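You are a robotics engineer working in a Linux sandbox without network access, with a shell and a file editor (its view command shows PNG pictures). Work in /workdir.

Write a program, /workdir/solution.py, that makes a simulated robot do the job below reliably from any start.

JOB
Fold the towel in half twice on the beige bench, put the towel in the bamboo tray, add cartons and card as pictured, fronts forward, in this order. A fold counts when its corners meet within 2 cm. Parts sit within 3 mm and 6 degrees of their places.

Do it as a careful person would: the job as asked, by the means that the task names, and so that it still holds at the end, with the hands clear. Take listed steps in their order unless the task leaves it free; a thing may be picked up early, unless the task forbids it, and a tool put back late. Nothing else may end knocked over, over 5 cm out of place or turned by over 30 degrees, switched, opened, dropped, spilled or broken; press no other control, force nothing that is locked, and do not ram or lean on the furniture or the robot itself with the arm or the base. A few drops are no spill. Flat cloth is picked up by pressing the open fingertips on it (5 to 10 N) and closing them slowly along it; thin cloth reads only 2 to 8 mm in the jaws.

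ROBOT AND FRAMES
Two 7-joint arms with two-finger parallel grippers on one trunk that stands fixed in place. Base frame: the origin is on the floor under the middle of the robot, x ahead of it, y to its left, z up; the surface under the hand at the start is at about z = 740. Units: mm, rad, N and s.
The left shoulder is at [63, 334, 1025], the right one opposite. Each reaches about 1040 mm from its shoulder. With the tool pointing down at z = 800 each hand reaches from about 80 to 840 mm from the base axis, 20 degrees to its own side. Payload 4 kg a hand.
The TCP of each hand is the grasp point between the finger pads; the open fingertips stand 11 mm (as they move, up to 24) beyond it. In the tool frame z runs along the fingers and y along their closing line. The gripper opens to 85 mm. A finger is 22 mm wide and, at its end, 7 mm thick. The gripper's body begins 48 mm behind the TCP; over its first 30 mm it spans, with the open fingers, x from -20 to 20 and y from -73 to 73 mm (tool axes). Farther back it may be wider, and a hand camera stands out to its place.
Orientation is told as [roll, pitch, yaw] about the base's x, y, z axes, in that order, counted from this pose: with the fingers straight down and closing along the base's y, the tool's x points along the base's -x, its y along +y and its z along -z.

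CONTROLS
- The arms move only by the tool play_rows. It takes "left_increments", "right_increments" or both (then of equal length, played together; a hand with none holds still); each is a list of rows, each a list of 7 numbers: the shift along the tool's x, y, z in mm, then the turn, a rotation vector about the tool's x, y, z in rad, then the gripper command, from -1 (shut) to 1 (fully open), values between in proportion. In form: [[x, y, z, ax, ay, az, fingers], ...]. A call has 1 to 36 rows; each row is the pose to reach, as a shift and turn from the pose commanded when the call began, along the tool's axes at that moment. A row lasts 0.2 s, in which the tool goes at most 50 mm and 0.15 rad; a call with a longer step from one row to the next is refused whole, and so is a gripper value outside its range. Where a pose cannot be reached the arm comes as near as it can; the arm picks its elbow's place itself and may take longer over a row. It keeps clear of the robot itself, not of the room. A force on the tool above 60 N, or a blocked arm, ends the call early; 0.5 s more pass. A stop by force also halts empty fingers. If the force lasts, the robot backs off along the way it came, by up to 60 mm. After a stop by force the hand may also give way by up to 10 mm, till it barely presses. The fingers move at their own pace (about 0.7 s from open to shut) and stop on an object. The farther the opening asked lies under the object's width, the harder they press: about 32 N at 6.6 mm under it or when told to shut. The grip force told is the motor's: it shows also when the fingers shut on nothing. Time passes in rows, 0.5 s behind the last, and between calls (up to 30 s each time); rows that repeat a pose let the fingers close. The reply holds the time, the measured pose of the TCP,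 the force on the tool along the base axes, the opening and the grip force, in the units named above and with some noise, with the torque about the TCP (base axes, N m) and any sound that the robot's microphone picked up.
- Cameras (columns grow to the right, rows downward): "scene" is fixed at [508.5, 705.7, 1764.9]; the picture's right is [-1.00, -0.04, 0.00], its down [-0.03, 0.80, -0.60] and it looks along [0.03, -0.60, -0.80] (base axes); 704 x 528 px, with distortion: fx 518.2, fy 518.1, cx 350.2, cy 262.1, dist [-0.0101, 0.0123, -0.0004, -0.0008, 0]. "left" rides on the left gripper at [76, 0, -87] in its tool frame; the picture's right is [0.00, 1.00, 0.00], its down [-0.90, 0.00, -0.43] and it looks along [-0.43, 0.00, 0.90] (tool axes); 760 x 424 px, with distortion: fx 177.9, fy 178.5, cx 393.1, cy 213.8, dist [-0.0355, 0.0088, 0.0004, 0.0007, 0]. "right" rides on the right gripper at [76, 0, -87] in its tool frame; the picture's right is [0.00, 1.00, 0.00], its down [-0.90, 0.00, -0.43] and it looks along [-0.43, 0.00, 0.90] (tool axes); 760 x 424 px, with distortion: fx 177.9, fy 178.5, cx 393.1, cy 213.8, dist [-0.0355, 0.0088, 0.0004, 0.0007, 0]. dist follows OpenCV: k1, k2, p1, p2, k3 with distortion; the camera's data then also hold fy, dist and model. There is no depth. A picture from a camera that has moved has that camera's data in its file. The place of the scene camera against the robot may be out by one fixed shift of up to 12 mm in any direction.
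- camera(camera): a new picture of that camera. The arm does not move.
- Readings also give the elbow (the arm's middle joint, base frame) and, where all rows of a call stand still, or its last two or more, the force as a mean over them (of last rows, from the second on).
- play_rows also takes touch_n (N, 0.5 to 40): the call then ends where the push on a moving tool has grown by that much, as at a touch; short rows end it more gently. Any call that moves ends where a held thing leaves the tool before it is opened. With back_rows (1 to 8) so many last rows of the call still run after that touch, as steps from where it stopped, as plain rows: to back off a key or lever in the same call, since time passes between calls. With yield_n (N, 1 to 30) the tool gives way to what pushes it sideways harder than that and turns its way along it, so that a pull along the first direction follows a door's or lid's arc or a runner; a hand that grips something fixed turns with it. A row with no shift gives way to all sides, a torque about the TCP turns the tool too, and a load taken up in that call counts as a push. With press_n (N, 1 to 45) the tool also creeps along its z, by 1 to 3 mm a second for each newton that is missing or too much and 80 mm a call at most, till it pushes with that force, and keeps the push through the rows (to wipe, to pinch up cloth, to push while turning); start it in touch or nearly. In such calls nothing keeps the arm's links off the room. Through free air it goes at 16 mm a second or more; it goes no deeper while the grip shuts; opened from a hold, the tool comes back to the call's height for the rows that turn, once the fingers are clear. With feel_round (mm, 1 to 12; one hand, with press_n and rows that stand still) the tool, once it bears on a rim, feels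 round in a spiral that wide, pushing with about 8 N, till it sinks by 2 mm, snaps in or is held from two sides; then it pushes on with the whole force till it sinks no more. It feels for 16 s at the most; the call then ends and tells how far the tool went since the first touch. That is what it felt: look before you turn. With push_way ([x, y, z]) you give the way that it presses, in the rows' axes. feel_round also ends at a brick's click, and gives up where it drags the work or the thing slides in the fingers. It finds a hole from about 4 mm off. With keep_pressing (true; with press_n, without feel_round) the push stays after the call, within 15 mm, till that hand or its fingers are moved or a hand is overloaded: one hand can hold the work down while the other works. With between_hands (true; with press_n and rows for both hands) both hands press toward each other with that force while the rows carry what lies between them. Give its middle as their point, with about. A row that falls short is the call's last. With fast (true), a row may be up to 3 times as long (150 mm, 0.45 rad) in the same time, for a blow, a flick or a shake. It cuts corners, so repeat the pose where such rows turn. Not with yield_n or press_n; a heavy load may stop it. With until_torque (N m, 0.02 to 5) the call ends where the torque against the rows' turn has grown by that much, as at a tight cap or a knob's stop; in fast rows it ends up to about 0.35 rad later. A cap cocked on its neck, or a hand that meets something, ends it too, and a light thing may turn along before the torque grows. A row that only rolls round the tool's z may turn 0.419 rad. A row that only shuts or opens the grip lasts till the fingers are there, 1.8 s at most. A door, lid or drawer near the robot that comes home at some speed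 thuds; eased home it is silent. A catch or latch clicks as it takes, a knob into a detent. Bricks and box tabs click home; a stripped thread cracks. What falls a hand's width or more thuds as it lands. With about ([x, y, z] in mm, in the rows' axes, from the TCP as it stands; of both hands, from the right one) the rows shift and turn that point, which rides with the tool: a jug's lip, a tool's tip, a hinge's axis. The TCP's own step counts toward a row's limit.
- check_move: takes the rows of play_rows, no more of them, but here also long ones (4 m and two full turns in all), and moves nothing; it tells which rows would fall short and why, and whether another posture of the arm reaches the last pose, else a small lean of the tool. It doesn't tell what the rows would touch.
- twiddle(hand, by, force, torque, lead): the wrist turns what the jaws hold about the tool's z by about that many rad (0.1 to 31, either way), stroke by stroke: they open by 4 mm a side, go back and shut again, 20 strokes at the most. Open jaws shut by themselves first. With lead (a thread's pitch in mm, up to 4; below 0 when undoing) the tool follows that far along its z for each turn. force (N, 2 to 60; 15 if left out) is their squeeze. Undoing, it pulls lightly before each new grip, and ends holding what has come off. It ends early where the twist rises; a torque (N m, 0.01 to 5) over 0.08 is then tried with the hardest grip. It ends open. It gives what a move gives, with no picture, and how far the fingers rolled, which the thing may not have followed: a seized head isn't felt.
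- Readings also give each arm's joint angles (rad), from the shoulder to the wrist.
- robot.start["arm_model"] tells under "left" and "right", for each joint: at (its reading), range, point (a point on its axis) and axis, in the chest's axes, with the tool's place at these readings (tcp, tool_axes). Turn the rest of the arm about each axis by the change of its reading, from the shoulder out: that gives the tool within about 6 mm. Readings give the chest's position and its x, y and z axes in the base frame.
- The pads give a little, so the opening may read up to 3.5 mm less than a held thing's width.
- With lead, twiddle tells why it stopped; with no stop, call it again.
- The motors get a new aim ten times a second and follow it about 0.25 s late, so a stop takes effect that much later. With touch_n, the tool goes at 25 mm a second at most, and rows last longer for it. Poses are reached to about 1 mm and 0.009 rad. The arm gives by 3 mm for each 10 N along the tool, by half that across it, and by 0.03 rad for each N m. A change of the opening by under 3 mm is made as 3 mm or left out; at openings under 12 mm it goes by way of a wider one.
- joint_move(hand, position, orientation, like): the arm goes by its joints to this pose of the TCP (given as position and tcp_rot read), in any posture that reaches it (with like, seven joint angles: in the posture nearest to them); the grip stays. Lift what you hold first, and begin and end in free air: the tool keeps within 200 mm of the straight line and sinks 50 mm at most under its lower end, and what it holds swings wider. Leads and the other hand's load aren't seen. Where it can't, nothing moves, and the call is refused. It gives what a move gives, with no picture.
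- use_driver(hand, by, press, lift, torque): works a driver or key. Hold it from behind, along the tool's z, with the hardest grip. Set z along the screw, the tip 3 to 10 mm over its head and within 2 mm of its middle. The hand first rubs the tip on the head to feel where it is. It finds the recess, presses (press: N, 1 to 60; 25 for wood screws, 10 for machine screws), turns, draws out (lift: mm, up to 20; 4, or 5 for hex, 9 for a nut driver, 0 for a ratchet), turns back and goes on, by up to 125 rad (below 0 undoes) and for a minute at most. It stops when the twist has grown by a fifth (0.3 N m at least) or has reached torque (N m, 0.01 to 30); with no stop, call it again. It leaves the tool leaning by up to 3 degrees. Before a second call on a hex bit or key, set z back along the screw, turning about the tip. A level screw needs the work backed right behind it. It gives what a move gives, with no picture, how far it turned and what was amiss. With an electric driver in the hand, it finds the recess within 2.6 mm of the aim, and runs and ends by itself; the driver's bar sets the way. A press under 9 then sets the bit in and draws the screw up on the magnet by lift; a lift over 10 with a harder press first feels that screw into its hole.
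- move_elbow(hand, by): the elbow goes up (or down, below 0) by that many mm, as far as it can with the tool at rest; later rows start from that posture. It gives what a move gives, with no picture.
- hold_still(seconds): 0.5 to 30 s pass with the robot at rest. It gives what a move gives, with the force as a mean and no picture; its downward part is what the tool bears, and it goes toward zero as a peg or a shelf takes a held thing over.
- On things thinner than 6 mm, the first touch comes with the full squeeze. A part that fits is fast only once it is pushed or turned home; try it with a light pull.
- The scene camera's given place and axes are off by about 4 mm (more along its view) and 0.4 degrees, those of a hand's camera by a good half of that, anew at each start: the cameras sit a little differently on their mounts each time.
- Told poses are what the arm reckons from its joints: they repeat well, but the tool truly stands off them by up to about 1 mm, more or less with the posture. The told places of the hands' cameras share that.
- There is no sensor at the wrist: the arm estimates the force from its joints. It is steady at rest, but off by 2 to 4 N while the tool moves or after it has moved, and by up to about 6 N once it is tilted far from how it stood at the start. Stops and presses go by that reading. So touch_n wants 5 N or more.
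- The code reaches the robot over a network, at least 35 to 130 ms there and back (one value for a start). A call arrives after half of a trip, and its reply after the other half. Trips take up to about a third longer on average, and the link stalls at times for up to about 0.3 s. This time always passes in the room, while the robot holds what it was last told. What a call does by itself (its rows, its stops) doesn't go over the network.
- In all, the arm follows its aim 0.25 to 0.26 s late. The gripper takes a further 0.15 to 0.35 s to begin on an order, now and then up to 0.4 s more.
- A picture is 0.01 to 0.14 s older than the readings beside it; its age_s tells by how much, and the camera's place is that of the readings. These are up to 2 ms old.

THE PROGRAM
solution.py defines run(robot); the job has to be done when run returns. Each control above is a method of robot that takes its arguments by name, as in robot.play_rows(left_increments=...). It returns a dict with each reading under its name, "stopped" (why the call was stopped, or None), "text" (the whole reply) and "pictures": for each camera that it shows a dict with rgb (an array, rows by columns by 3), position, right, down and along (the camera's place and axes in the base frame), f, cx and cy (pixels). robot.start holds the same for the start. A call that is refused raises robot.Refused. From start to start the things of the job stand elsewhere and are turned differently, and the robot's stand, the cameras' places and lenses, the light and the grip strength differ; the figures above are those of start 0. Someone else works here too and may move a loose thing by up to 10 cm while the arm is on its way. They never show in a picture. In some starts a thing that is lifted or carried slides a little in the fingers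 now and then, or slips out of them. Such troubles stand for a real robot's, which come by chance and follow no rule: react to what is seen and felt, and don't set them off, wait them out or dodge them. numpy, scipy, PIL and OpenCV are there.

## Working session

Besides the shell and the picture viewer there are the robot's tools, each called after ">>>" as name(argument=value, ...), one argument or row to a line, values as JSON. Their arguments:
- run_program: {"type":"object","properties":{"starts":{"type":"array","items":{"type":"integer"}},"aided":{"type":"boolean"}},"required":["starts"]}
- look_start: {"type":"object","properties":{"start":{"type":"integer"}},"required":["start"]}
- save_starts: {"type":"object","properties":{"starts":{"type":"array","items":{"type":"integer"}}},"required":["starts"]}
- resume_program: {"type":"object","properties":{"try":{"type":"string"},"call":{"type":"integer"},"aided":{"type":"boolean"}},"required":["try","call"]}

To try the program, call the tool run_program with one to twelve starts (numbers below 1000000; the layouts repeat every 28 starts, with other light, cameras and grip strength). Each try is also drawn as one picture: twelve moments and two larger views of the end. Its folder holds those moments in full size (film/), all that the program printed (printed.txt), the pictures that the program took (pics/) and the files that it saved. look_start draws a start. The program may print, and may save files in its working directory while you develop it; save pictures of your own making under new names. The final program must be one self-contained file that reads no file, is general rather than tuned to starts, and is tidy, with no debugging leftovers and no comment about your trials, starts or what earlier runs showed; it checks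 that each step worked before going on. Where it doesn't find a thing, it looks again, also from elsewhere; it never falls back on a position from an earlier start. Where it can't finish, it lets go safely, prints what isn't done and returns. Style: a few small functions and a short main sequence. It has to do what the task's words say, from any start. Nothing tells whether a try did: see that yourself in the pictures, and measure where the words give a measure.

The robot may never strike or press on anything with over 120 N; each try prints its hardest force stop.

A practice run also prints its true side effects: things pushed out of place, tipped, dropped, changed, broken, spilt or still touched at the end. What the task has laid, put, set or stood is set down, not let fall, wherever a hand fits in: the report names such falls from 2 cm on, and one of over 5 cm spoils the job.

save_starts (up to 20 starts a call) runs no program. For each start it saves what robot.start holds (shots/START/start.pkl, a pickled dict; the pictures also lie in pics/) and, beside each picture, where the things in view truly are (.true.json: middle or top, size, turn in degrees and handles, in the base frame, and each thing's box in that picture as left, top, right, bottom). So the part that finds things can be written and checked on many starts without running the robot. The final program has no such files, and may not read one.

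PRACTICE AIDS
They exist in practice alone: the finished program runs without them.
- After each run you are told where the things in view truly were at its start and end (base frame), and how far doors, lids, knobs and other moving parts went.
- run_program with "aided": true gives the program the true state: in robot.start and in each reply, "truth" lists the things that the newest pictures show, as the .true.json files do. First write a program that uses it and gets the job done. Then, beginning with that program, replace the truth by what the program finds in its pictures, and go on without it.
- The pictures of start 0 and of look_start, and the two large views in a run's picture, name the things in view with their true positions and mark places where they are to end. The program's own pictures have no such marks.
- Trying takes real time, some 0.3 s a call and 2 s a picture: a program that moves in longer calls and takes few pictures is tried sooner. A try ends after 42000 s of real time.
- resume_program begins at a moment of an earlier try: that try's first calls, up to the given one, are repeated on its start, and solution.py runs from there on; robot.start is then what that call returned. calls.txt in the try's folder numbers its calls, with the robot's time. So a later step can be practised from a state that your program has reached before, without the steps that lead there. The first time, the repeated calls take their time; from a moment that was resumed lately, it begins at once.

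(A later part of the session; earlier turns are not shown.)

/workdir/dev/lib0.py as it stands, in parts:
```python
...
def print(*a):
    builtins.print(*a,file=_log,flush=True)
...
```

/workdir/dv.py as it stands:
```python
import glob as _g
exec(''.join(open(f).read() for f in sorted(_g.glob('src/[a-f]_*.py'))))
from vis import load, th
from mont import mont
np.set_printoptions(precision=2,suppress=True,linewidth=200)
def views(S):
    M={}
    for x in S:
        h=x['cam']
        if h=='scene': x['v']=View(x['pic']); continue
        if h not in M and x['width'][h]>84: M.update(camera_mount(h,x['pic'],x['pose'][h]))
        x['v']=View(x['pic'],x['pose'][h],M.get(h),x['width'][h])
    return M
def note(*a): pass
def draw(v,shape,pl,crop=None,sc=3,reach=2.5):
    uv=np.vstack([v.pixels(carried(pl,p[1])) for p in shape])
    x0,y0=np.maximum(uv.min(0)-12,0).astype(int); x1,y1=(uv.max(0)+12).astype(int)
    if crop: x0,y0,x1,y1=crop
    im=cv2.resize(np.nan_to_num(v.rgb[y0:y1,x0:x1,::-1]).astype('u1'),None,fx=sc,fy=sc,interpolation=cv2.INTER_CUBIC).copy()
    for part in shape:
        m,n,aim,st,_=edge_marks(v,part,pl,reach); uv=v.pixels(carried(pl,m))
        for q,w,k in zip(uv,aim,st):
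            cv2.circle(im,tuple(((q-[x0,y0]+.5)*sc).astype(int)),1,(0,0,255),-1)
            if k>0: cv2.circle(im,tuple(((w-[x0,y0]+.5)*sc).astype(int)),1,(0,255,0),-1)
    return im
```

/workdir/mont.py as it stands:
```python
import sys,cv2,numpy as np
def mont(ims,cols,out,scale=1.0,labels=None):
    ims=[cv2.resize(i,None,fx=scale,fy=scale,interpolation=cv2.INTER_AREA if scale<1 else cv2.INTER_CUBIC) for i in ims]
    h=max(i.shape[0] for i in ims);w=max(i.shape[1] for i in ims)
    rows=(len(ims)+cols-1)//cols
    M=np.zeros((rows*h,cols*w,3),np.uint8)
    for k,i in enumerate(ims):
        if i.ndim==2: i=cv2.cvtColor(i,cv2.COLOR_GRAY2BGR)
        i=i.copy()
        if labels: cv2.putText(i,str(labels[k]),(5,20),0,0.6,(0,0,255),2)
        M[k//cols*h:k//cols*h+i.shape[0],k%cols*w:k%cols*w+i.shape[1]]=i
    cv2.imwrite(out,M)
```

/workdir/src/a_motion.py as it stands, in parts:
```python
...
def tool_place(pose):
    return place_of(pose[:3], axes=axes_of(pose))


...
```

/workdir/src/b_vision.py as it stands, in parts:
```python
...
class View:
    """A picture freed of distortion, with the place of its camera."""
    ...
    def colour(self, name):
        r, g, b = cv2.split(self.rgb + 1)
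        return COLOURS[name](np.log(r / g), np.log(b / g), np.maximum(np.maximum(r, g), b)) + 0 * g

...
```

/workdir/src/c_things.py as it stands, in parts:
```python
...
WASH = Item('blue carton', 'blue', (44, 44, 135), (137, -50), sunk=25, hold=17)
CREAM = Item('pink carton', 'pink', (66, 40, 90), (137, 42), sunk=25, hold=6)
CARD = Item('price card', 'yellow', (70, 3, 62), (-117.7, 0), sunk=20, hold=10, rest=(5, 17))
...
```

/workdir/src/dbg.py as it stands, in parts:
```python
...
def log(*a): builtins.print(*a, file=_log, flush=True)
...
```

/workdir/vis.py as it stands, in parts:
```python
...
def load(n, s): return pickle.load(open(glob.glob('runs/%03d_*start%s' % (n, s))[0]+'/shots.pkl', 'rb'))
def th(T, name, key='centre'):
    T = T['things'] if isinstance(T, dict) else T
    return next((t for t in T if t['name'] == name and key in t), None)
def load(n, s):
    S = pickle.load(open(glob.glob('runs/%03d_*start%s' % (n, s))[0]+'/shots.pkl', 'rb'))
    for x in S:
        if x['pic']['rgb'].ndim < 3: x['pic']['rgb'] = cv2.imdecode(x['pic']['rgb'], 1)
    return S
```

View /workdir/runs/016_start2/film.png

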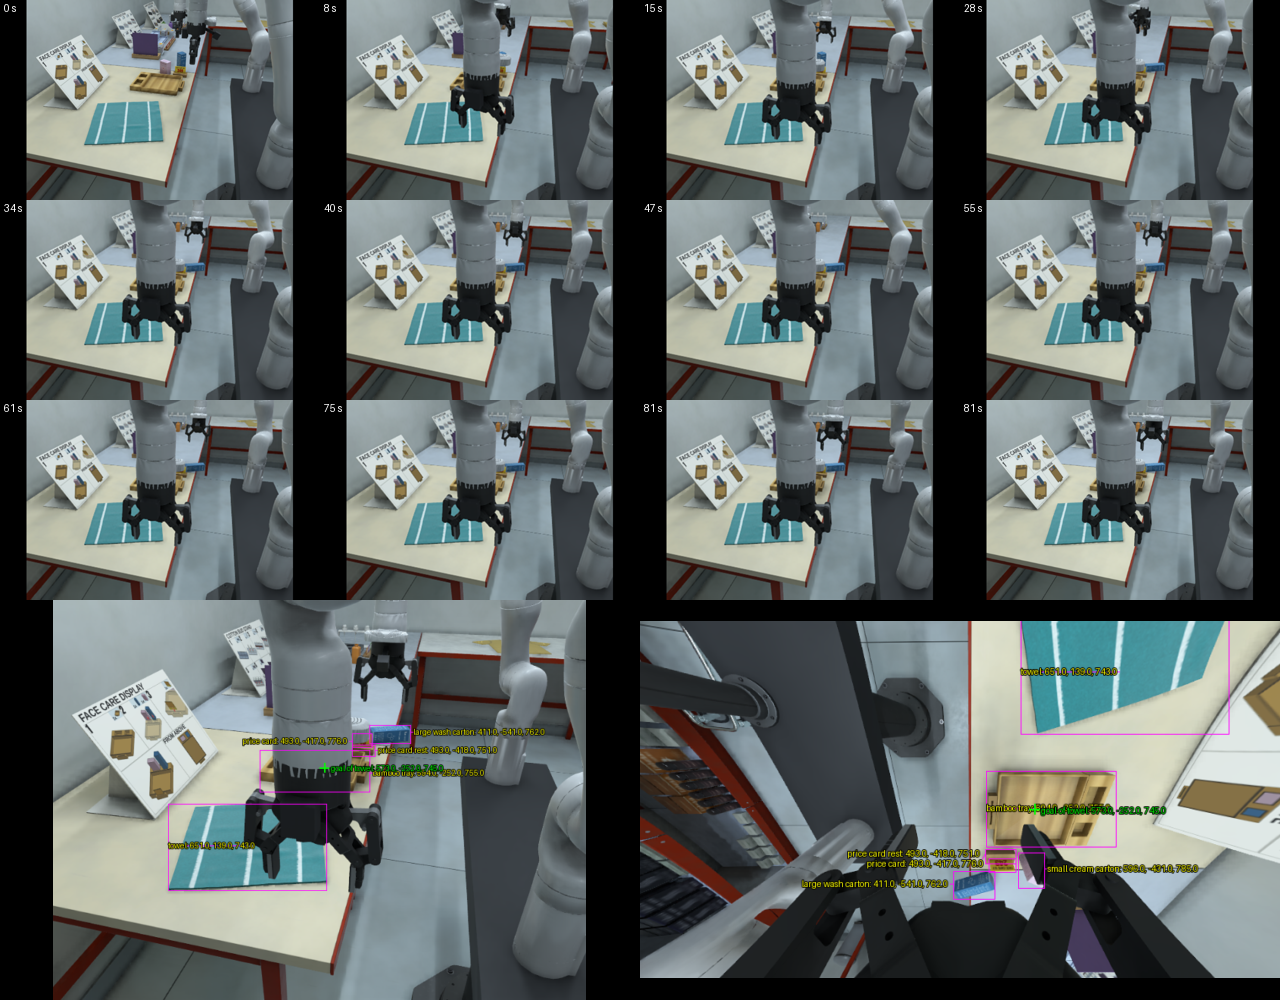

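```bash
cd /workdir && grep -l "left the tool" runs/*/log.txt; sed -n '/pick yellow/,$p' runs/016_start11/log.txt | cut -c1-150 | head -50; cat > t_a.py <<'E'
exec(open('dv.py').read())
for s in [11,14,4,9]:
    S=load(16,s)
    for i,x in enumerate(S):
        if 'aim' in x['tag'] and x['width']['right']<5:
            c=th(x['truth'],'price card'); t=th(x['truth'],'bamboo tray','top')
            print(s,i,x['pose']['right'][:6],c and (c['centre'],c['yaw'],c.get('tilt')),t['top'],t['yaw'])
E
python3 t_a.py
```

```text
runs/015_start22/log.txt
runs/015_start4/log.txt
runs/016_start2/log.txt
runs/016_start6/log.txt
> pick yellow = <-0.4,0.0,52.2|180.0>
> way_round = [368.78,-469.81]
  [79] r [368,-470,843,-185,0,0] e=[-0.4,0.0,0.8,0.0,0.3,0.4] F=[-0.9,0.3,-1.0] w=2.9 ff=25.0 q7=0.6 q3=0.3 []  
  [83] r [356,-302,841,-90,0,0] e=[0.6,-0.0,-1.3,0.2,0.1,-0.3] F=[-1.3,-1.3,-0.8] w=2.9 ff=25.1 q7=1.4 q3=-0.1 []  
  [84] r [356,-302,822,-90,0,0] e=[0.5,0.1,-0.5,0.0,-0.2,0.3] F=[-1.2,-0.1,0.0] w=2.9 ff=24.2 q7=1.4 q3=-0.1 []  
  pic 17 right view:aim
  [85] r [355,-305,824,-90,0,0] e=[-0.3,-0.4,0.6,-0.4,0.1,0.1] F=[-1.1,0.1,-1.5] w=2.9 ff=24.3 q7=1.4 q3=-0.1 []  
  pic 18 right view:aim
  [86] r [354,-305,820,-90,0,0] e=[-0.7,0.6,-0.4,0.1,-0.0,0.1] F=[-1.0,-0.3,-0.2] w=2.9 ff=24.2 q7=1.4 q3=-0.1 []  
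  pic 19 right view:aim
  [88] r [355,-309,819,-90,0,0] e=[0.6,-0.4,0.3,0.1,-0.1,0.0] F=[-0.9,0.1,0.0] w=2.9 ff=24.8 q7=1.4 q3=-0.1 []  
  pic 20 right view:aim
> aim yellow = (<2.4,0.6,47.0|180.0>,<473.3,-302.3,741.3|-0.0>)
  [90] r [356,-308,816,-90,0,0] e=[1.2,-3.3,28.4,0.2,-0.4,0.0] F=[-1.6,-0.1,-0.2] w=2.9 ff=25.2 q7=1.4 q3=-0.1 ['touch_n'] stopped in row 3 (right han
  [90] r [356,-308,824,-90,0,0] e=[-0.5,0.0,0.2,-0.0,0.0,-0.1] F=[-1.4,-0.6,-1.7] w=2.9 ff=25.1 q7=1.4 q3=-0.1 []  
  [91] r [354,-306,820,-90,1,0] e=[-0.8,-0.6,-0.1,-0.4,0.1,-0.2] F=[-0.9,-1.1,-0.9] w=2.9 ff=25.2 q7=1.4 q3=-0.1 []  
  pic 21 right view:aim
> aim yellow = (<2.3,0.7,48.4|-179.9>,<473.0,-302.5,741.3|-0.0>)
  [93] r [354,-306,815,-90,1,0] e=[-0.7,-0.2,26.8,-0.4,-0.0,-0.3] F=[-0.9,-1.6,-0.3] w=2.9 ff=24.5 q7=1.4 q3=-0.1 ['touch_n'] stopped in row 3 (right 
  [94] r [355,-305,824,-91,1,0] e=[0.6,0.2,1.1,-0.1,-0.0,-0.1] F=[-0.8,-1.2,-0.9] w=2.9 ff=24.9 q7=1.4 q3=-0.1 []  
  [95] r [356,-306,820,-90,1,1] e=[-0.4,-0.4,-1.3,0.4,0.3,0.4] F=[-1.0,-1.4,0.9] w=2.9 ff=24.7 q7=1.4 q3=-0.2 []  
  pic 22 right view:aim
  [96] r [356,-305,823,-90,1,0] e=[0.5,0.1,0.9,-0.1,-0.3,-0.3] F=[-0.9,-1.8,-0.6] w=2.9 ff=24.7 q7=1.4 q3=-0.2 []  
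  pic 23 right view:aim
  [98] r [355,-304,821,-90,1,1] e=[-0.7,-0.0,-0.7,-0.1,-0.1,0.3] F=[-0.3,-1.8,0.1] w=2.9 ff=24.4 q7=1.4 q3=-0.2 []  
  pic 24 right view:aim
  [100] r [356,-308,820,-90,1,0] e=[0.2,0.4,0.4,0.4,0.4,0.1] F=[-0.7,-0.8,0.5] w=2.9 ff=24.7 q7=1.4 q3=-0.2 []  
  pic 25 right view:aim
> aim yellow = (<1.4,1.0,48.8|-179.9>,<473.2,-302.4,741.1|-0.0>)
  [101] r [357,-308,815,-90,1,0] e=[1.4,-2.9,26.6,0.4,0.1,-0.1] F=[-0.8,-1.6,3.8] w=2.9 ff=24.9 q7=1.4 q3=-0.2 ['touch_n'] stopped in row 3 (right han
  [102] r [356,-307,823,-90,1,0] e=[-1.0,0.5,0.0,-0.4,0.0,-0.0] F=[-0.8,-1.2,-0.5] w=2.9 ff=25.0 q7=1.4 q3=-0.2 []  
  [103] r [354,-305,822,-90,1,0] e=[0.5,-0.5,0.5,-0.1,0.1,-0.1] F=[-0.4,-1.9,0.3] w=2.9 ff=24.6 q7=1.4 q3=-0.2 []  
  pic 26 right view:aim
  [104] r [354,-305,822,-90,1,0] e=[0.1,-0.0,0.0,0.3,-0.6,-0.0] F=[-0.3,-1.8,0.2] w=2.9 ff=24.7 q7=1.4 q3=-0.2 []  
  pic 27 right view:aim
> aim yellow = (<1.2,1.1,49.0|-179.8>,<473.1,-302.3,741.2|0.0>)
  [106] r [353,-304,816,-90,1,0] e=[-0.5,0.5,26.6,0.2,-0.2,-0.2] F=[-1.2,-1.1,1.2] w=2.9 ff=24.7 q7=1.4 q3=-0.2 ['touch_n'] stopped in row 3 (right ha
  [107] r [353,-304,824,-90,1,0] e=[-0.3,0.1,0.2,0.0,0.0,0.0] F=[-1.7,-1.8,0.2] w=2.9 ff=25.2 q7=1.4 q3=-0.2 []  
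  [108] r [355,-304,822,-90,2,1] e=[-0.1,-0.2,-0.6,-0.2,0.1,0.3] F=[-1.7,-2.0,1.1] w=2.9 ff=24.5 q7=1.4 q3=-0.2 []  
  pic 28 right view:aim
  [109] r [356,-306,820,-90,2,1] e=[0.7,-0.3,0.6,-0.1,0.2,0.1] F=[-1.2,-0.9,0.7] w=2.9 ff=25.1 q7=1.4 q3=-0.2 []  
  pic 29 right view:aim
  [111] r [354,-304,821,-90,1,0] e=[-0.6,0.1,-0.5,0.3,-0.1,-0.3] F=[0.1,-1.8,0.7] w=2.9 ff=24.5 q7=1.4 q3=-0.2 []  
  pic 30 right view:aim
  [112] r [355,-306,820,-90,1,1] e=[0.2,-0.5,-0.4,-0.3,-0.3,0.4] F=[-0.5,-0.7,0.3] w=2.9 ff=25.4 q7=1.4 q3=-0.2 []  
  pic 31 right view:aim
> aim yellow = (<1.4,1.3,48.7|-179.8>,<473.1,-302.2,740.9|-0.0>)
  [114] r [356,-306,815,-90,1,1] e=[1.0,-2.1,26.5,-0.2,-0.3,0.2] F=[0.2,-0.9,1.1] w=2.9 ff=25.4 q7=1.4 q3=-0.2 ['touch_n'] stopped in row 3 (right han
  [115] r [355,-305,823,-90,1,1] e=[-0.9,0.6,0.1,0.0,0.1,0.1] F=[-0.1,-0.2,-0.6] w=2.9 ff=24.7 q7=1.4 q3=-0.2 []  
  [116] r [355,-306,822,-90,1,0] e=[0.7,0.0,0.4,0.3,-0.1,-0.4] F=[-0.5,0.1,0.3] w=2.9 ff=25.1 q7=1.4 q3=-0.2 []  
11 17 [ 356.1  -301.5   822.4   -89.9    -0.23    0.29] ([356.0, -301.0, 802.0], -90.0, 1) [473.0, -302.0, 745.0] -90.0
11 18 [ 354.9  -304.6   823.9   -90.41    0.29    0.11] ([355.0, -304.0, 803.0], -90.0, 0) [473.0, -302.0, 745.0] -90.0
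11 19 [ 354.4  -304.7   820.3   -89.9     0.29    0.12] ([355.0, -304.0, 799.0], -90.0, 0) [473.0, -302.0, 745.0] -90.0
11 20 [ 355.4  -309.3   819.4   -90.01    0.29    0.11] ([355.0, -309.0, 799.0], -90.0, 0) [473.0, -302.0, 745.0] -90.0
11 21 [ 354.3  -305.8   820.1   -90.41    0.74   -0.12] ([354.0, -305.0, 799.0], -90.0, 0) [473.0, -302.0, 745.0] -90.0
11 22 [ 355.5  -305.8   820.3   -89.6     1.08    0.64] ([355.0, -305.0, 800.0], -90.0, 1) [473.0, -302.0, 745.0] -90.0
11 23 [ 356.2  -304.8   822.7   -90.13    0.8    -0.  ] ([356.0, -304.0, 802.0], -90.0, 1) [473.0, -302.0, 745.0] -90.0
11 24 [ 355.2  -304.4   821.2   -90.06    1.09    0.63] ([355.0, -304.0, 801.0], -90.0, 1) [473.0, -302.0, 745.0] -90.0
11 25 [ 356.3  -308.    819.8   -89.61    1.49    0.41] ([356.0, -307.0, 799.0], -90.0, 0) [473.0, -302.0, 745.0] -90.0
11 26 [ 354.3  -305.4   822.3   -90.12    1.49    0.23] ([354.0, -305.0, 802.0], -90.0, 0) [473.0, -302.0, 745.0] -90.0
11 27 [ 353.7  -304.9   822.1   -89.61    0.97    0.41] ([354.0, -304.0, 802.0], -90.0, 1) [473.0, -302.0, 745.0] -90.0
11 28 [ 354.7  -303.7   821.5   -90.06    1.72    0.8 ] ([355.0, -303.0, 801.0], -90.0, 1) [473.0, -302.0, 745.0] -90.0
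11 29 [ 355.5  -306.5   820.4   -90.06    1.66    0.69] ([355.0, -306.0, 800.0], -90.0, 1) [473.0, -302.0, 745.0] -90.0
11 30 [ 354.2  -303.7   820.7   -89.61    1.49    0.3 ] ([354.0, -303.0, 800.0], -90.0, 0) [473.0, -302.0, 745.0] -90.0
11 31 [ 355.1  -306.1   820.2   -90.12    1.21    1.03] ([355.0, -305.0, 800.0], -90.0, 1) [473.0, -302.0, 745.0] -90.0
11 32 [ 355.4  -306.4   822.    -89.61    1.49    0.3 ] ([355.0, -306.0, 801.0], -90.0, 1) [473.0, -302.0, 745.0] -90.0
11 33 [ 354.9  -307.4   820.8   -90.11    1.66    0.8 ] ([355.0, -306.0, 800.0], -90.0, 1) [473.0, -302.0, 745.0] -90.0
11 34 [ 356.5  -303.8   821.    -89.6     1.2     1.04] ([356.0, -303.0, 801.0], -90.0, 1) [473.0, -302.0, 745.0] -90.0
11 35 [ 356.6  -306.6   819.2   -90.12    1.09    0.63] ([356.0, -306.0, 799.0], -90.0, 1) [473.0, -302.0, 745.0] -90.0
11 36 [ 356.8  -303.3   822.9   -90.06    1.72    0.69] ([356.0, -302.0, 802.0], -90.0, 1) [473.0, -302.0, 745.0] -90.0
14 20 [ 503.5  -151.7   823.4   -89.78    0.17    0.12] ([504.0, -151.0, 803.0], -90.0, 0) [623.0, -152.0, 745.0] -90.0
14 21 [ 505.8  -154.7   820.8   -89.78    0.17    0.12] ([506.0, -154.0, 801.0], -90.0, 0) [623.0, -152.0, 745.0] -90.0
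14 22 [ 504.3  -157.7   820.3   -89.73    0.69   -0.51] ([504.0, -157.0, 800.0], -90.0, 1) [623.0, -152.0, 745.0] -90.0
14 23 [ 504.8  -153.6   821.2   -89.27    0.28    0.4 ] ([505.0, -153.0, 801.0], -89.0, 1) [623.0, -152.0, 745.0] -90.0
14 24 [ 504.9  -156.8   819.5   -89.44    0.97    0.01] ([505.0, -156.0, 800.0], -89.0, 0) [623.0, -152.0, 745.0] -90.0
14 25 [ 504.1  -154.8   822.2   -89.44    0.97    0.01] ([504.0, -154.0, 802.0], -89.0, 0) [623.0, -152.0, 745.0] -90.0
14 26 [ 505.3  -154.9   821.7   -89.38    1.49    0.02] ([505.0, -154.0, 802.0], -89.0, 0) [623.0, -152.0, 745.0] -90.0
14 27 [ 503.2  -154.4   822.8   -89.38    1.49    0.02] ([503.0, -154.0, 803.0], -89.0, 0) [623.0, -152.0, 745.0] -90.0
14 28 [ 504.1  -157.3   819.2   -88.92    1.59    0.55] ([504.0, -157.0, 800.0], -89.0, 1) [623.0, -152.0, 745.0] -90.0
14 29 [ 503.6  -161.2   818.2   -88.87    2.      0.04] ([503.0, -160.0, 799.0], -89.0, 1) [623.0, -152.0, 745.0] -90.0
14 30 [ 503.9  -155.9   821.6   -88.87    2.      0.04] ([504.0, -155.0, 802.0], -89.0, 1) [623.0, -152.0, 745.0] -90.0
14 31 [ 504.3  -153.8   822.3   -88.51    2.11    0.46] ([504.0, -153.0, 803.0], -89.0, 1) [622.0, -153.0, 745.0] -90.0
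14 32 [ 504.   -155.2   821.1   -88.41    2.52   -0.04] ([504.0, -154.0, 802.0], -89.0, 1) [622.0, -153.0, 745.0] -90.0
14 33 [ 505.2  -157.2   821.3   -89.02    2.57    0.62] ([505.0, -156.0, 802.0], -89.0, 1) [622.0, -153.0, 745.0] -90.0
14 34 [ 503.9  -159.1   818.4   -88.29    3.09    0.09] ([503.0, -158.0, 799.0], -88.0, 2) [622.0, -153.0, 745.0] -90.0
14 35 [ 505.   -159.    820.6   -88.91    3.08    0.52] ([504.0, -157.0, 802.0], -89.0, 1) [622.0, -153.0, 745.0] -90.0
14 36 [ 503.6  -157.6   821.9   -88.79    3.14    0.58] ([503.0, -156.0, 803.0], -89.0, 1) [622.0, -153.0, 745.0] -90.0
14 37 [ 504.8  -157.9   820.8   -88.29    3.09    0.09] ([504.0, -156.0, 802.0], -88.0, 0) [622.0, -153.0, 745.0] -90.0
14 38 [ 503.9  -159.2   821.7   -88.79    3.71    0.59] ([503.0, -158.0, 803.0], -89.0, 1) [622.0, -153.0, 745.0] -90.0
14 39 [ 506.1  -155.2   820.7   -88.39    3.59    0.62] ([506.0, -154.0, 802.0], -88.0, 1) [622.0, -153.0, 745.0] -90.0
14 40 [ 505.5  -156.7   820.8   -88.81    4.07   -0.03] ([505.0, -155.0, 802.0], -89.0, 0) [622.0, -153.0, 745.0] -90.0
14 41 [ 505.9  -157.1   820.8   -88.39    4.17    0.52] ([505.0, -155.0, 802.0], -88.0, 0) [622.0, -153.0, 745.0] -90.0
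14 42 [ 505.6  -158.8   818.3   -88.91    4.12    0.48] ([505.0, -157.0, 799.0], -89.0, 1) [622.0, -153.0, 745.0] -90.0
14 43 [ 503.2  -158.2   821.3   -88.4     4.29    0.41] ([503.0, -156.0, 803.0], -88.0, 1) [622.0, -153.0, 745.0] -90.0
14 44 [ 502.3  -158.8   822.1   -88.91    4.69    0.43] ([502.0, -157.0, 803.0], -89.0, 1) [622.0, -153.0, 745.0] -90.0
14 45 [ 503.5  -156.8   821.9   -88.17    4.57    0.43] ([503.0, -155.0, 803.0], -88.0, 1) [622.0, -153.0, 745.0] -90.0
14 46 [ 502.2  -158.    822.3   -88.17    4.57    0.43] ([502.0, -156.0, 803.0], -88.0, 1) [622.0, -153.0, 745.0] -90.0
14 50 [ 504.5  -153.7   824.1   -89.61    0.12   -0.17] ([505.0, -154.0, 803.0], -90.0, 0) [622.0, -153.0, 745.0] -90.0
14 51 [ 504.6  -156.7   821.7   -89.1     0.12   -0.17] ([504.0, -157.0, 801.0], -89.0, 0) [622.0, -153.0, 745.0] -90.0
14 52 [ 503.6  -155.6   824.    -89.09    0.57    0.3 ] ([503.0, -156.0, 803.0], -89.0, 1) [622.0, -153.0, 745.0] -90.0
14 53 [ 504.7  -154.8   823.5   -89.1     0.52   -0.34] ([505.0, -155.0, 802.0], -89.0, 1) [622.0, -153.0, 745.0] -90.0
4 20 [ 353.7  -200.5   823.    -90.13   -0.     -0.11] ([354.0, -200.0, 802.0], -90.0, 0) [473.0, -202.0, 745.0] -90.0
4 21 [ 355.8  -203.6   823.8   -90.13   -0.     -0.11] ([356.0, -203.0, 803.0], -90.0, 0) [473.0, -202.0, 745.0] -90.0
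4 22 [ 354.8  -204.3   822.5   -89.61    0.17    0.4 ] ([354.0, -204.0, 801.0], -90.0, 0) [473.0, -202.0, 745.0] -90.0
4 23 [ 354.5  -207.2   820.    -90.13    0.52   -0.29] ([354.0, -206.0, 799.0], -90.0, 1) [473.0, -202.0, 745.0] -90.0
4 24 [ 355.3  -204.3   823.2   -90.12    0.69    0.28] ([355.0, -203.0, 802.0], -90.0, 1) [473.0, -202.0, 745.0] -90.0
9 17 [ 302.8  -299.9   823.    -89.9    -0.23    0.11] ([303.0, -300.0, 802.0], -90.0, 0) [423.0, -302.0, 745.0] -90.0
9 18 [ 304.1  -304.    821.1   -89.9     0.4     0.23] ([304.0, -304.0, 800.0], -90.0, 0) [423.0, -302.0, 745.0] -90.0
9 19 [ 304.2  -303.3   820.4   -89.9     0.52   -0.29] ([305.0, -304.0, 800.0], -90.0, 0) [423.0, -302.0, 745.0] -90.0
9 20 [ 304.   -303.1   820.3   -89.9     0.29    0.29] ([304.0, -303.0, 800.0], -90.0, 0) [423.0, -302.0, 745.0] -90.0
9 21 [ 304.4  -305.7   818.6   -89.61    0.52   -0.17] ([305.0, -306.0, 798.0], -90.0, 0) [423.0, -302.0, 745.0] -90.0
9 22 [ 303.9  -308.4   815.9   -89.61    0.52    0.  ] ([304.0, -309.0, 795.0], -90.0, 0) [423.0, -302.0, 745.0] -90.0
9 23 [ 305.1  -304.1   819.7   -89.61    0.4    -0.11] ([306.0, -304.0, 799.0], -90.0, 0) [423.0, -302.0, 745.0] -90.0
9 24 [ 305.7  -304.1   820.2   -89.61    0.97    0.12] ([306.0, -304.0, 800.0], -90.0, 0) [423.0, -302.0, 745.0] -90.0
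9 25 [ 305.   -303.3   820.2   -89.61    0.92    0.12] ([306.0, -303.0, 800.0], -90.0, 0) [423.0, -302.0, 745.0] -90.0
9 26 [ 305.   -305.1   819.1   -89.21    1.09   -0.39] ([305.0, -305.0, 798.0], -89.0, 1) [423.0, -302.0, 745.0] -90.0
9 27 [ 305.5  -303.5   820.3   -89.61    1.61   -0.28] ([306.0, -304.0, 800.0], -90.0, 1) [423.0, -302.0, 745.0] -90.0
```

```bash
cd /workdir && grep -B3 -A3 "left the tool" runs/015_start22/log.txt runs/015_start4/log.txt | cut -c1-210; cat > t_a.py <<'E'
exec(open('dv.py').read())
for run in (15,16):
  for s in [0,1,2,4,5,6,9,11,14,16,21,22]:
    S=load(run,s); row={}
    for i,x in enumerate(S):
        w=x['width']['right']
        if x['cam']!='right' or w>50 or (run==15 and not x['tag'].endswith(('held','lifted','over'))): continue
        it,nm=(CARD,'price card') if w<8 else (CREAM,'small cream carton') if w<41 else (WASH,'large wash carton')
        c=th(x['truth'],nm)
        if not c or 8<w<35: continue
        T=tool_place(x['pose']['right']); d=T[:3,:3].T@(np.array(c['centre'])-T[:3,3])-Z*(it.size[2]/2-it.hold)
        row.setdefault(it.colour,[]).append('(%.0f,%.0f,%.0f|%s)'%(*d,c.get('tilt')))
    print(run,s,*[k+':'+''.join(v[:3]) for k,v in row.items()])
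E
python3 t_a.py
```

```text
runs/015_start22/log.txt-  [41] r [694,-156,813,4,0,0] e=[-0.6,0.7,0.5,0.0,0.0,-0.1] F=[-0.5,0.2,0.2] w=39.7 ff=4.9 q7=2.6 q3=-0.8 []  
runs/015_start22/log.txt-  pic 15 right small cream carton held
runs/015_start22/log.txt-HELD small cream carton 39.7 4.9 {'name': 'small cream carton', 'centre': [695.0, -156.0, 785.0], 'size': [66.0, 40.0, 90.0], 'yaw': 4.0, 'tilt': 0, 'foot_top_z': [740.0, 830.0]}
runs/015_start22/log.txt:  [42] r [695,-155,894,4,0,0] e=[0.2,1.0,0.7,0.1,0.1,0.0] F=[-0.4,-0.4,0.4] w=38.4 ff=0.1 q7=2.7 q3=-0.8 [] stopped in row 4 (right hand): the held thing left the tool; the commanded po
runs/015_start22/log.txt-  pic 16 right small cream carton lifted
runs/015_start22/log.txt-  [46] r [610,-57,851,-90,0,0] e=[0.1,0.5,0.2,-0.0,0.1,-0.0] F=[0.0,0.1,0.9] w=38.4 ff=0.0 q7=0.9 q3=-0.4 []  
runs/015_start22/log.txt-  pic 17 right small cream carton over
--
runs/015_start4/log.txt-  [56] r [404,-374,797,-147,0,0] e=[0.0,0.0,0.1,0.0,0.0,0.0] F=[-0.1,-1.1,0.8] w=2.9 ff=30.8 q7=0.5 q3=-0.2 []  
runs/015_start4/log.txt-  pic 23 right price card held
runs/015_start4/log.txt-HELD price card 2.9 30.8 {'name': 'price card', 'centre': [403.0, -373.0, 776.0], 'size': [70.0, 3.0, 62.0], 'yaw': -147.0, 'tilt': 0, 'foot_top_z': [745.0, 807.0]}
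runs/015_start4/log.txt:  [58] r [404,-374,871,-147,0,0] e=[0.4,-0.4,-0.6,-0.0,-0.0,-0.2] F=[-0.6,-0.7,0.0] w=0.0 ff=29.0 q7=0.6 q3=-0.3 [] stopped in row 4 (right hand): the held thing left the tool; the comma
runs/015_start4/log.txt-  pic 24 right price card lifted
runs/015_start4/log.txt-  [60] r [336,-196,829,-90,0,0] e=[-0.7,0.6,-0.8,-0.1,-0.2,0.0] F=[-0.2,-2.3,0.7] w=0.0 ff=29.0 q7=0.7 q3=-0.5 []  
runs/015_start4/log.txt-  pic 25 right price card over
15 0 blue:(-1,0,0|0)(-1,1,0|0)(-0,-1,1|0) pink:(1,-0,-11|0)(1,-0,-11|0)(1,-0,-11|2) yellow:(1,-1,1|0)(0,-0,0|0)(-0,0,1|0)
15 1 blue:(-0,-0,0|0)(0,1,1|0)(-0,-0,1|0) pink:(-0,-0,-11|0)(-1,0,-10|0)(-2,-0,-11|0) yellow:(-0,0,1|0)(0,-0,1|0)(0,-1,1|0)
15 2 blue:(1,0,-1|0)(1,1,-1|0)(1,0,-0|1) pink:(1,-1,-11|0)(1,-0,-11|0)(-3,-0,-9|15) yellow:(0,-1,0|0)(0,-0,6|0)(0,-0,15|1)
15 4 blue:(0,0,-1|0)(0,0,-1|0)(1,0,2|0) pink:(0,-0,-10|0)(0,0,-10|0)(-1,0,-10|4) yellow:(-0,-1,-0|0)(-1,-0,74|1)(-176,67,33|0)
15 5 blue:(-0,-1,-0|0)(-0,-1,1|1)
15 6 blue:(-0,-0,-1|0)(-0,0,0|0)(-1,-1,1|0) pink:(0,0,-11|1)(-0,1,-12|0)(-14,-0,-15|13) yellow:(0,-1,-1|0)(-0,-0,-1|0)(-0,-0,6|0)
15 9 blue:(-0,1,-1|0)(-0,0,-1|0)(-3,0,-1|1) pink:(0,0,-12|0)(-0,1,-12|0)(-30,0,-11|9) yellow:(-1,0,-1|0)(-1,0,-1|0)(-2,1,-0|0)
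15 11 blue:(-1,1,-0|0)(-0,1,0|0)(-0,0,-0|0) pink:(0,-0,-11|0)(-0,0,-11|0)(-0,0,-11|1) yellow:(-1,0,-1|0)(-1,0,-1|0)(-0,0,-1|0)
15 14 blue:(1,1,-1|0)(0,0,-0|0)(-0,-0,-0|1) pink:(-0,1,-11|0)(-0,1,-11|0)(-11,-0,-6|11) yellow:(-1,1,0|0)(-2,1,0|0)(-1,-0,0|0)
15 16 blue:(0,0,-0|0)(0,1,-0|0)(0,-0,0|1) pink:(1,0,-12|0)(1,-0,-12|0)(1,-1,-11|1) yellow:(0,0,-0|0)(0,-0,1|0)(0,0,-0|0)
15 21 blue:(-0,0,-0|0)(-1,-0,1|0)(0,0,-0|1)
15 22 blue:(1,-0,-0|0)(0,-0,-0|0)(0,-0,-1|0) pink:(-0,-0,-11|0)(1,-3,70|0)(-101,85,27|0) yellow:(-0,1,1|0)(-1,-0,1|0)(-1,-0,1|0)
16 0 blue:(-0,1,-1|1)(-0,0,-0|1)(-0,0,-1|2) pink:(-0,0,-0|0)(-0,-0,0|2) yellow:(2,0,-1|0)(2,1,-1|0)(2,-1,-1|0)
16 1 blue:(0,-0,0|1)(1,0,-0|2)(1,-0,0|1) pink:(-0,-1,-0|1)(0,-0,-0|2) yellow:(-1,-0,-1|0)(-1,-0,-0|0)(-1,-0,-1|1)
16 2
16 4 blue:(-1,-0,-0|0)(-0,-0,-1|1)(-0,0,-1|2) pink:(0,-1,-0|1)(-0,-0,-1|2)(0,-0,-1|2) yellow:(1,0,0|0)(1,0,-0|0)(0,-1,1|0)
16 5 blue:(-9,-0,-1|0)(-8,0,-1|1)(-9,-0,-1|2) pink:(-1,0,-1|1)(-1,0,-1|1)(-1,-0,-2|1) yellow:(1,-0,-0|0)(1,0,0|1)
16 6 blue:(0,0,-0|1)(1,-1,-2|2)(-0,-1,-1|1) pink:(0,-1,2|0)(0,-1,0|2)(0,-0,1|2) yellow:(0,-0,1|0)(-0,-1,0|0)(0,-0,1|1)
16 9 blue:(-1,-0,-0|0)(-1,1,0|1)(-1,1,-0|2) pink:(-1,0,1|0) yellow:(-0,0,-0|0)(-0,-0,0|0)(-1,1,-1|0)
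16 11 blue:(-0,-0,-1|1)(0,-1,-0|2)(0,-0,-1|1) pink:(0,-0,-0|1) yellow:(1,0,-1|1)(0,0,-0|0)(1,1,0|0)
16 14 blue:(-14,-0,-2|0)(-14,-0,-1|2)(-15,-0,-2|1) pink:(-10,-0,-2|0)(-10,0,-1|1)(-10,-1,-1|2) yellow:(1,1,-1|0)(1,0,-1|0)(0,-0,-1|1)
16 16 blue:(1,1,-1|0)(-0,1,-1|2)(-0,-0,0|1) pink:(-1,0,-1|0) yellow:(0,-0,-0|0)(1,0,-0|0)
16 21 blue:(2,-1,1|0)(2,-0,-0|2)(2,-0,-0|1) pink:(5,-1,0|0)(5,-1,-0|1)(5,0,-0|2) yellow:(0,-0,1|0)(0,-0,1|0)(1,-0,1|1)
16 22 blue:(-1,-1,2|0)(-1,0,2|2)(-1,0,3|3) pink:(-1,-1,-0|1)(-1,-1,-0|2) yellow:(-0,-0,-1|0)(-1,0,-1|0)(0,0,-1|0)
```

```bash
cd /workdir && python3 - <<'E'
from vis import *
from mont import mont
S=load(14,18); print([(x['tag'],x['cam']) for x in S])
ims=[]
for s in (18,46,74,102):
    S=load(14,s)
    ims+= [x['pic']['rgb'][...,::-1] for x in S if x['tag']=='end2' and x['cam']=='left']
mont(ims,2,'v/m.png',1)
E
```

```text
[('hang', 'scene'), ('fold1', 'scene'), ('p2', 'left'), ('lay2', 'scene'), ('lay2', 'left'), ('end2', 'scene'), ('end2', 'left')]
```

View /workdir/v/m.png

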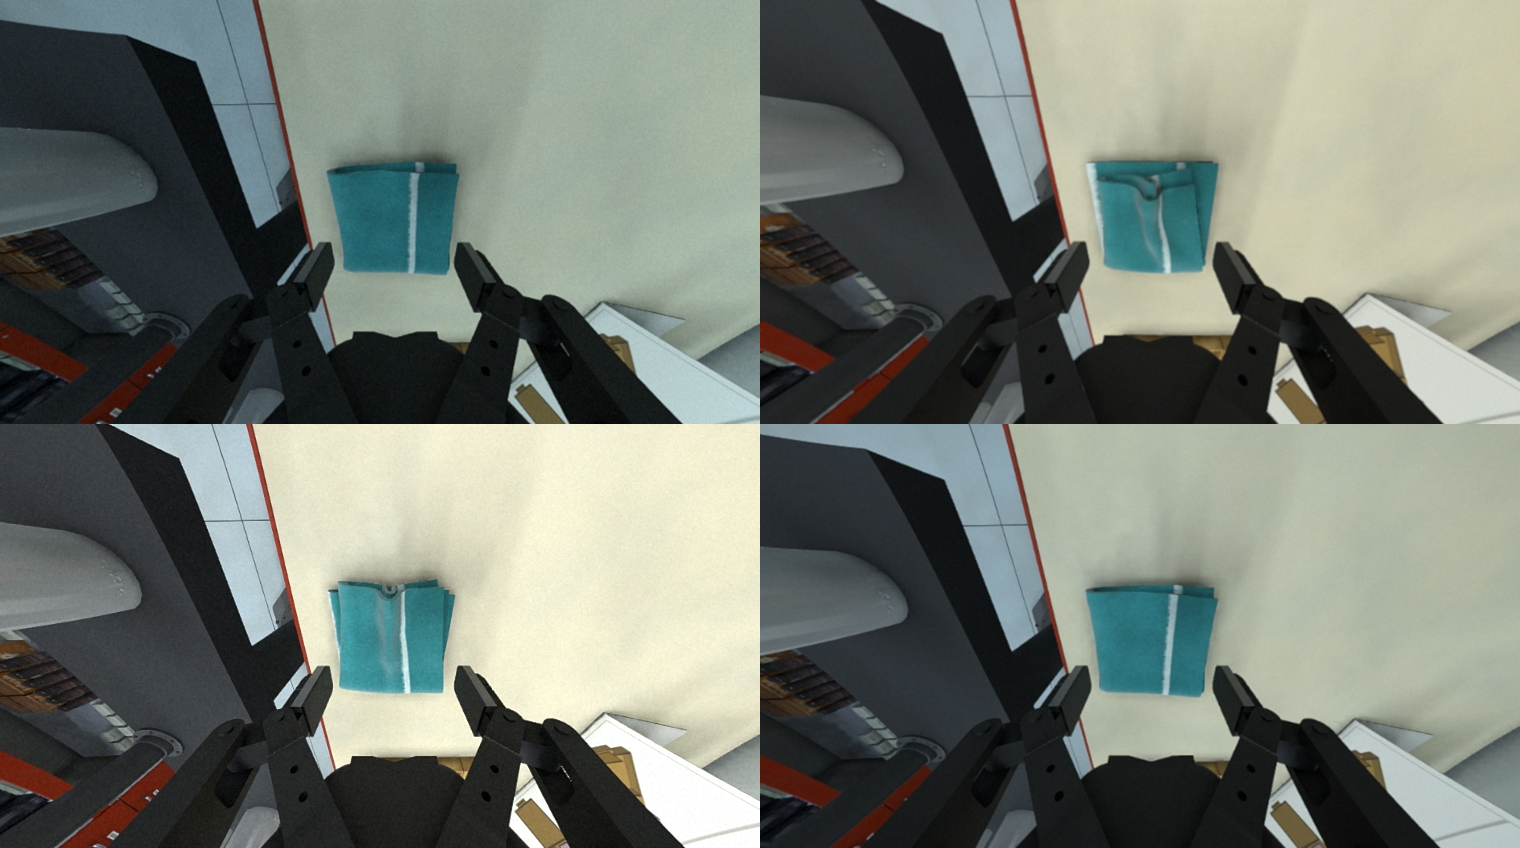

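```bash
cd /workdir && python3 - <<'E'
exec(open('dv.py').read())
for s in (18,46,74,102,130,158,186,214,242,270,298,326):
    S=load(14,s); x=[x for x in S if x['tag']=='end2' and x['cam']=='left'][0]; v=View(x['pic'])
    t=np.nan_to_num(v.colour('teal')).astype('u1'); n,l,st,_=cv2.connectedComponentsWithStats(cv2.morphologyEx(t,cv2.MORPH_CLOSE,np.ones((13,13),'u1'))); m=(l==1+np.argmax(st[1:,4])).astype('u1')
    ring=cv2.dilate(m,np.ones((31,31)))-cv2.dilate(m,np.ones((15,15))); ring[235:]=0
    B=np.median(v.rgb[ring>0],0); T=np.median(v.rgb[cv2.erode(m,np.ones((7,7)))>0],0); I=v.rgb[cv2.erode(m,np.ones((7,7)))>0]; W=I[I[:,0]>np.percentile(I[:,0],98)].mean(0)
    r=np.log(v.rgb[ring>0][:,2]/v.rgb[ring>0][:,0])
    print(s,B,T/B,W/B,np.percentile(r-np.median(r),[1,10,90,99]))
E
```

```text
18 [131.95 145.34 134.23] [0.26 0.68 0.81] [1.02 1.1  1.18] [-0.02 -0.01  0.03  0.04]
46 [180.54 180.01 157.15] [0.27 0.64 0.76] [0.88 1.03 1.18] [-0.02 -0.01  0.03  0.09]
74 [212.2  211.03 186.33] [0.29 0.67 0.79] [0.94 1.09 1.24] [-0.02 -0.01  0.03  0.04]
102 [157.52 164.9  150.23] [0.27 0.69 0.82] [0.98 1.12 1.27] [-0.02 -0.01  0.03  0.04]
130 [134.92 135.59 121.02] [0.27 0.68 0.81] [1.01 1.16 1.32] [-0.02 -0.01  0.03  0.04]
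158 [164.03 158.17 138.19] [0.26 0.63 0.74] [0.89 1.02 1.16] [-0.02 -0.01  0.03  0.04]
186 [181.29 177.57 152.9 ] [0.3  0.67 0.79] [1.03 1.16 1.33] [-0.02 -0.01  0.03  0.1 ]
214 [177.22 179.65 164.68] [0.27 0.67 0.8 ] [1.   1.13 1.28] [-0.02 -0.02  0.03  0.15]
242 [167.12 171.99 154.49] [0.25 0.62 0.74] [0.89 1.02 1.16] [-0.02 -0.01  0.03  0.04]
270 [161.96 160.56 139.68] [0.25 0.64 0.75] [1.02 1.17 1.34] [-0.02 -0.01  0.03  0.09]
298 [162.62 160.2  139.46] [0.28 0.68 0.81] [1.01 1.16 1.32] [-0.02 -0.01  0.03  0.04]
326 [160.93 157.68 137.09] [0.28 0.69 0.81] [0.98 1.13 1.29] [-0.03 -0.01  0.02  0.03]
```

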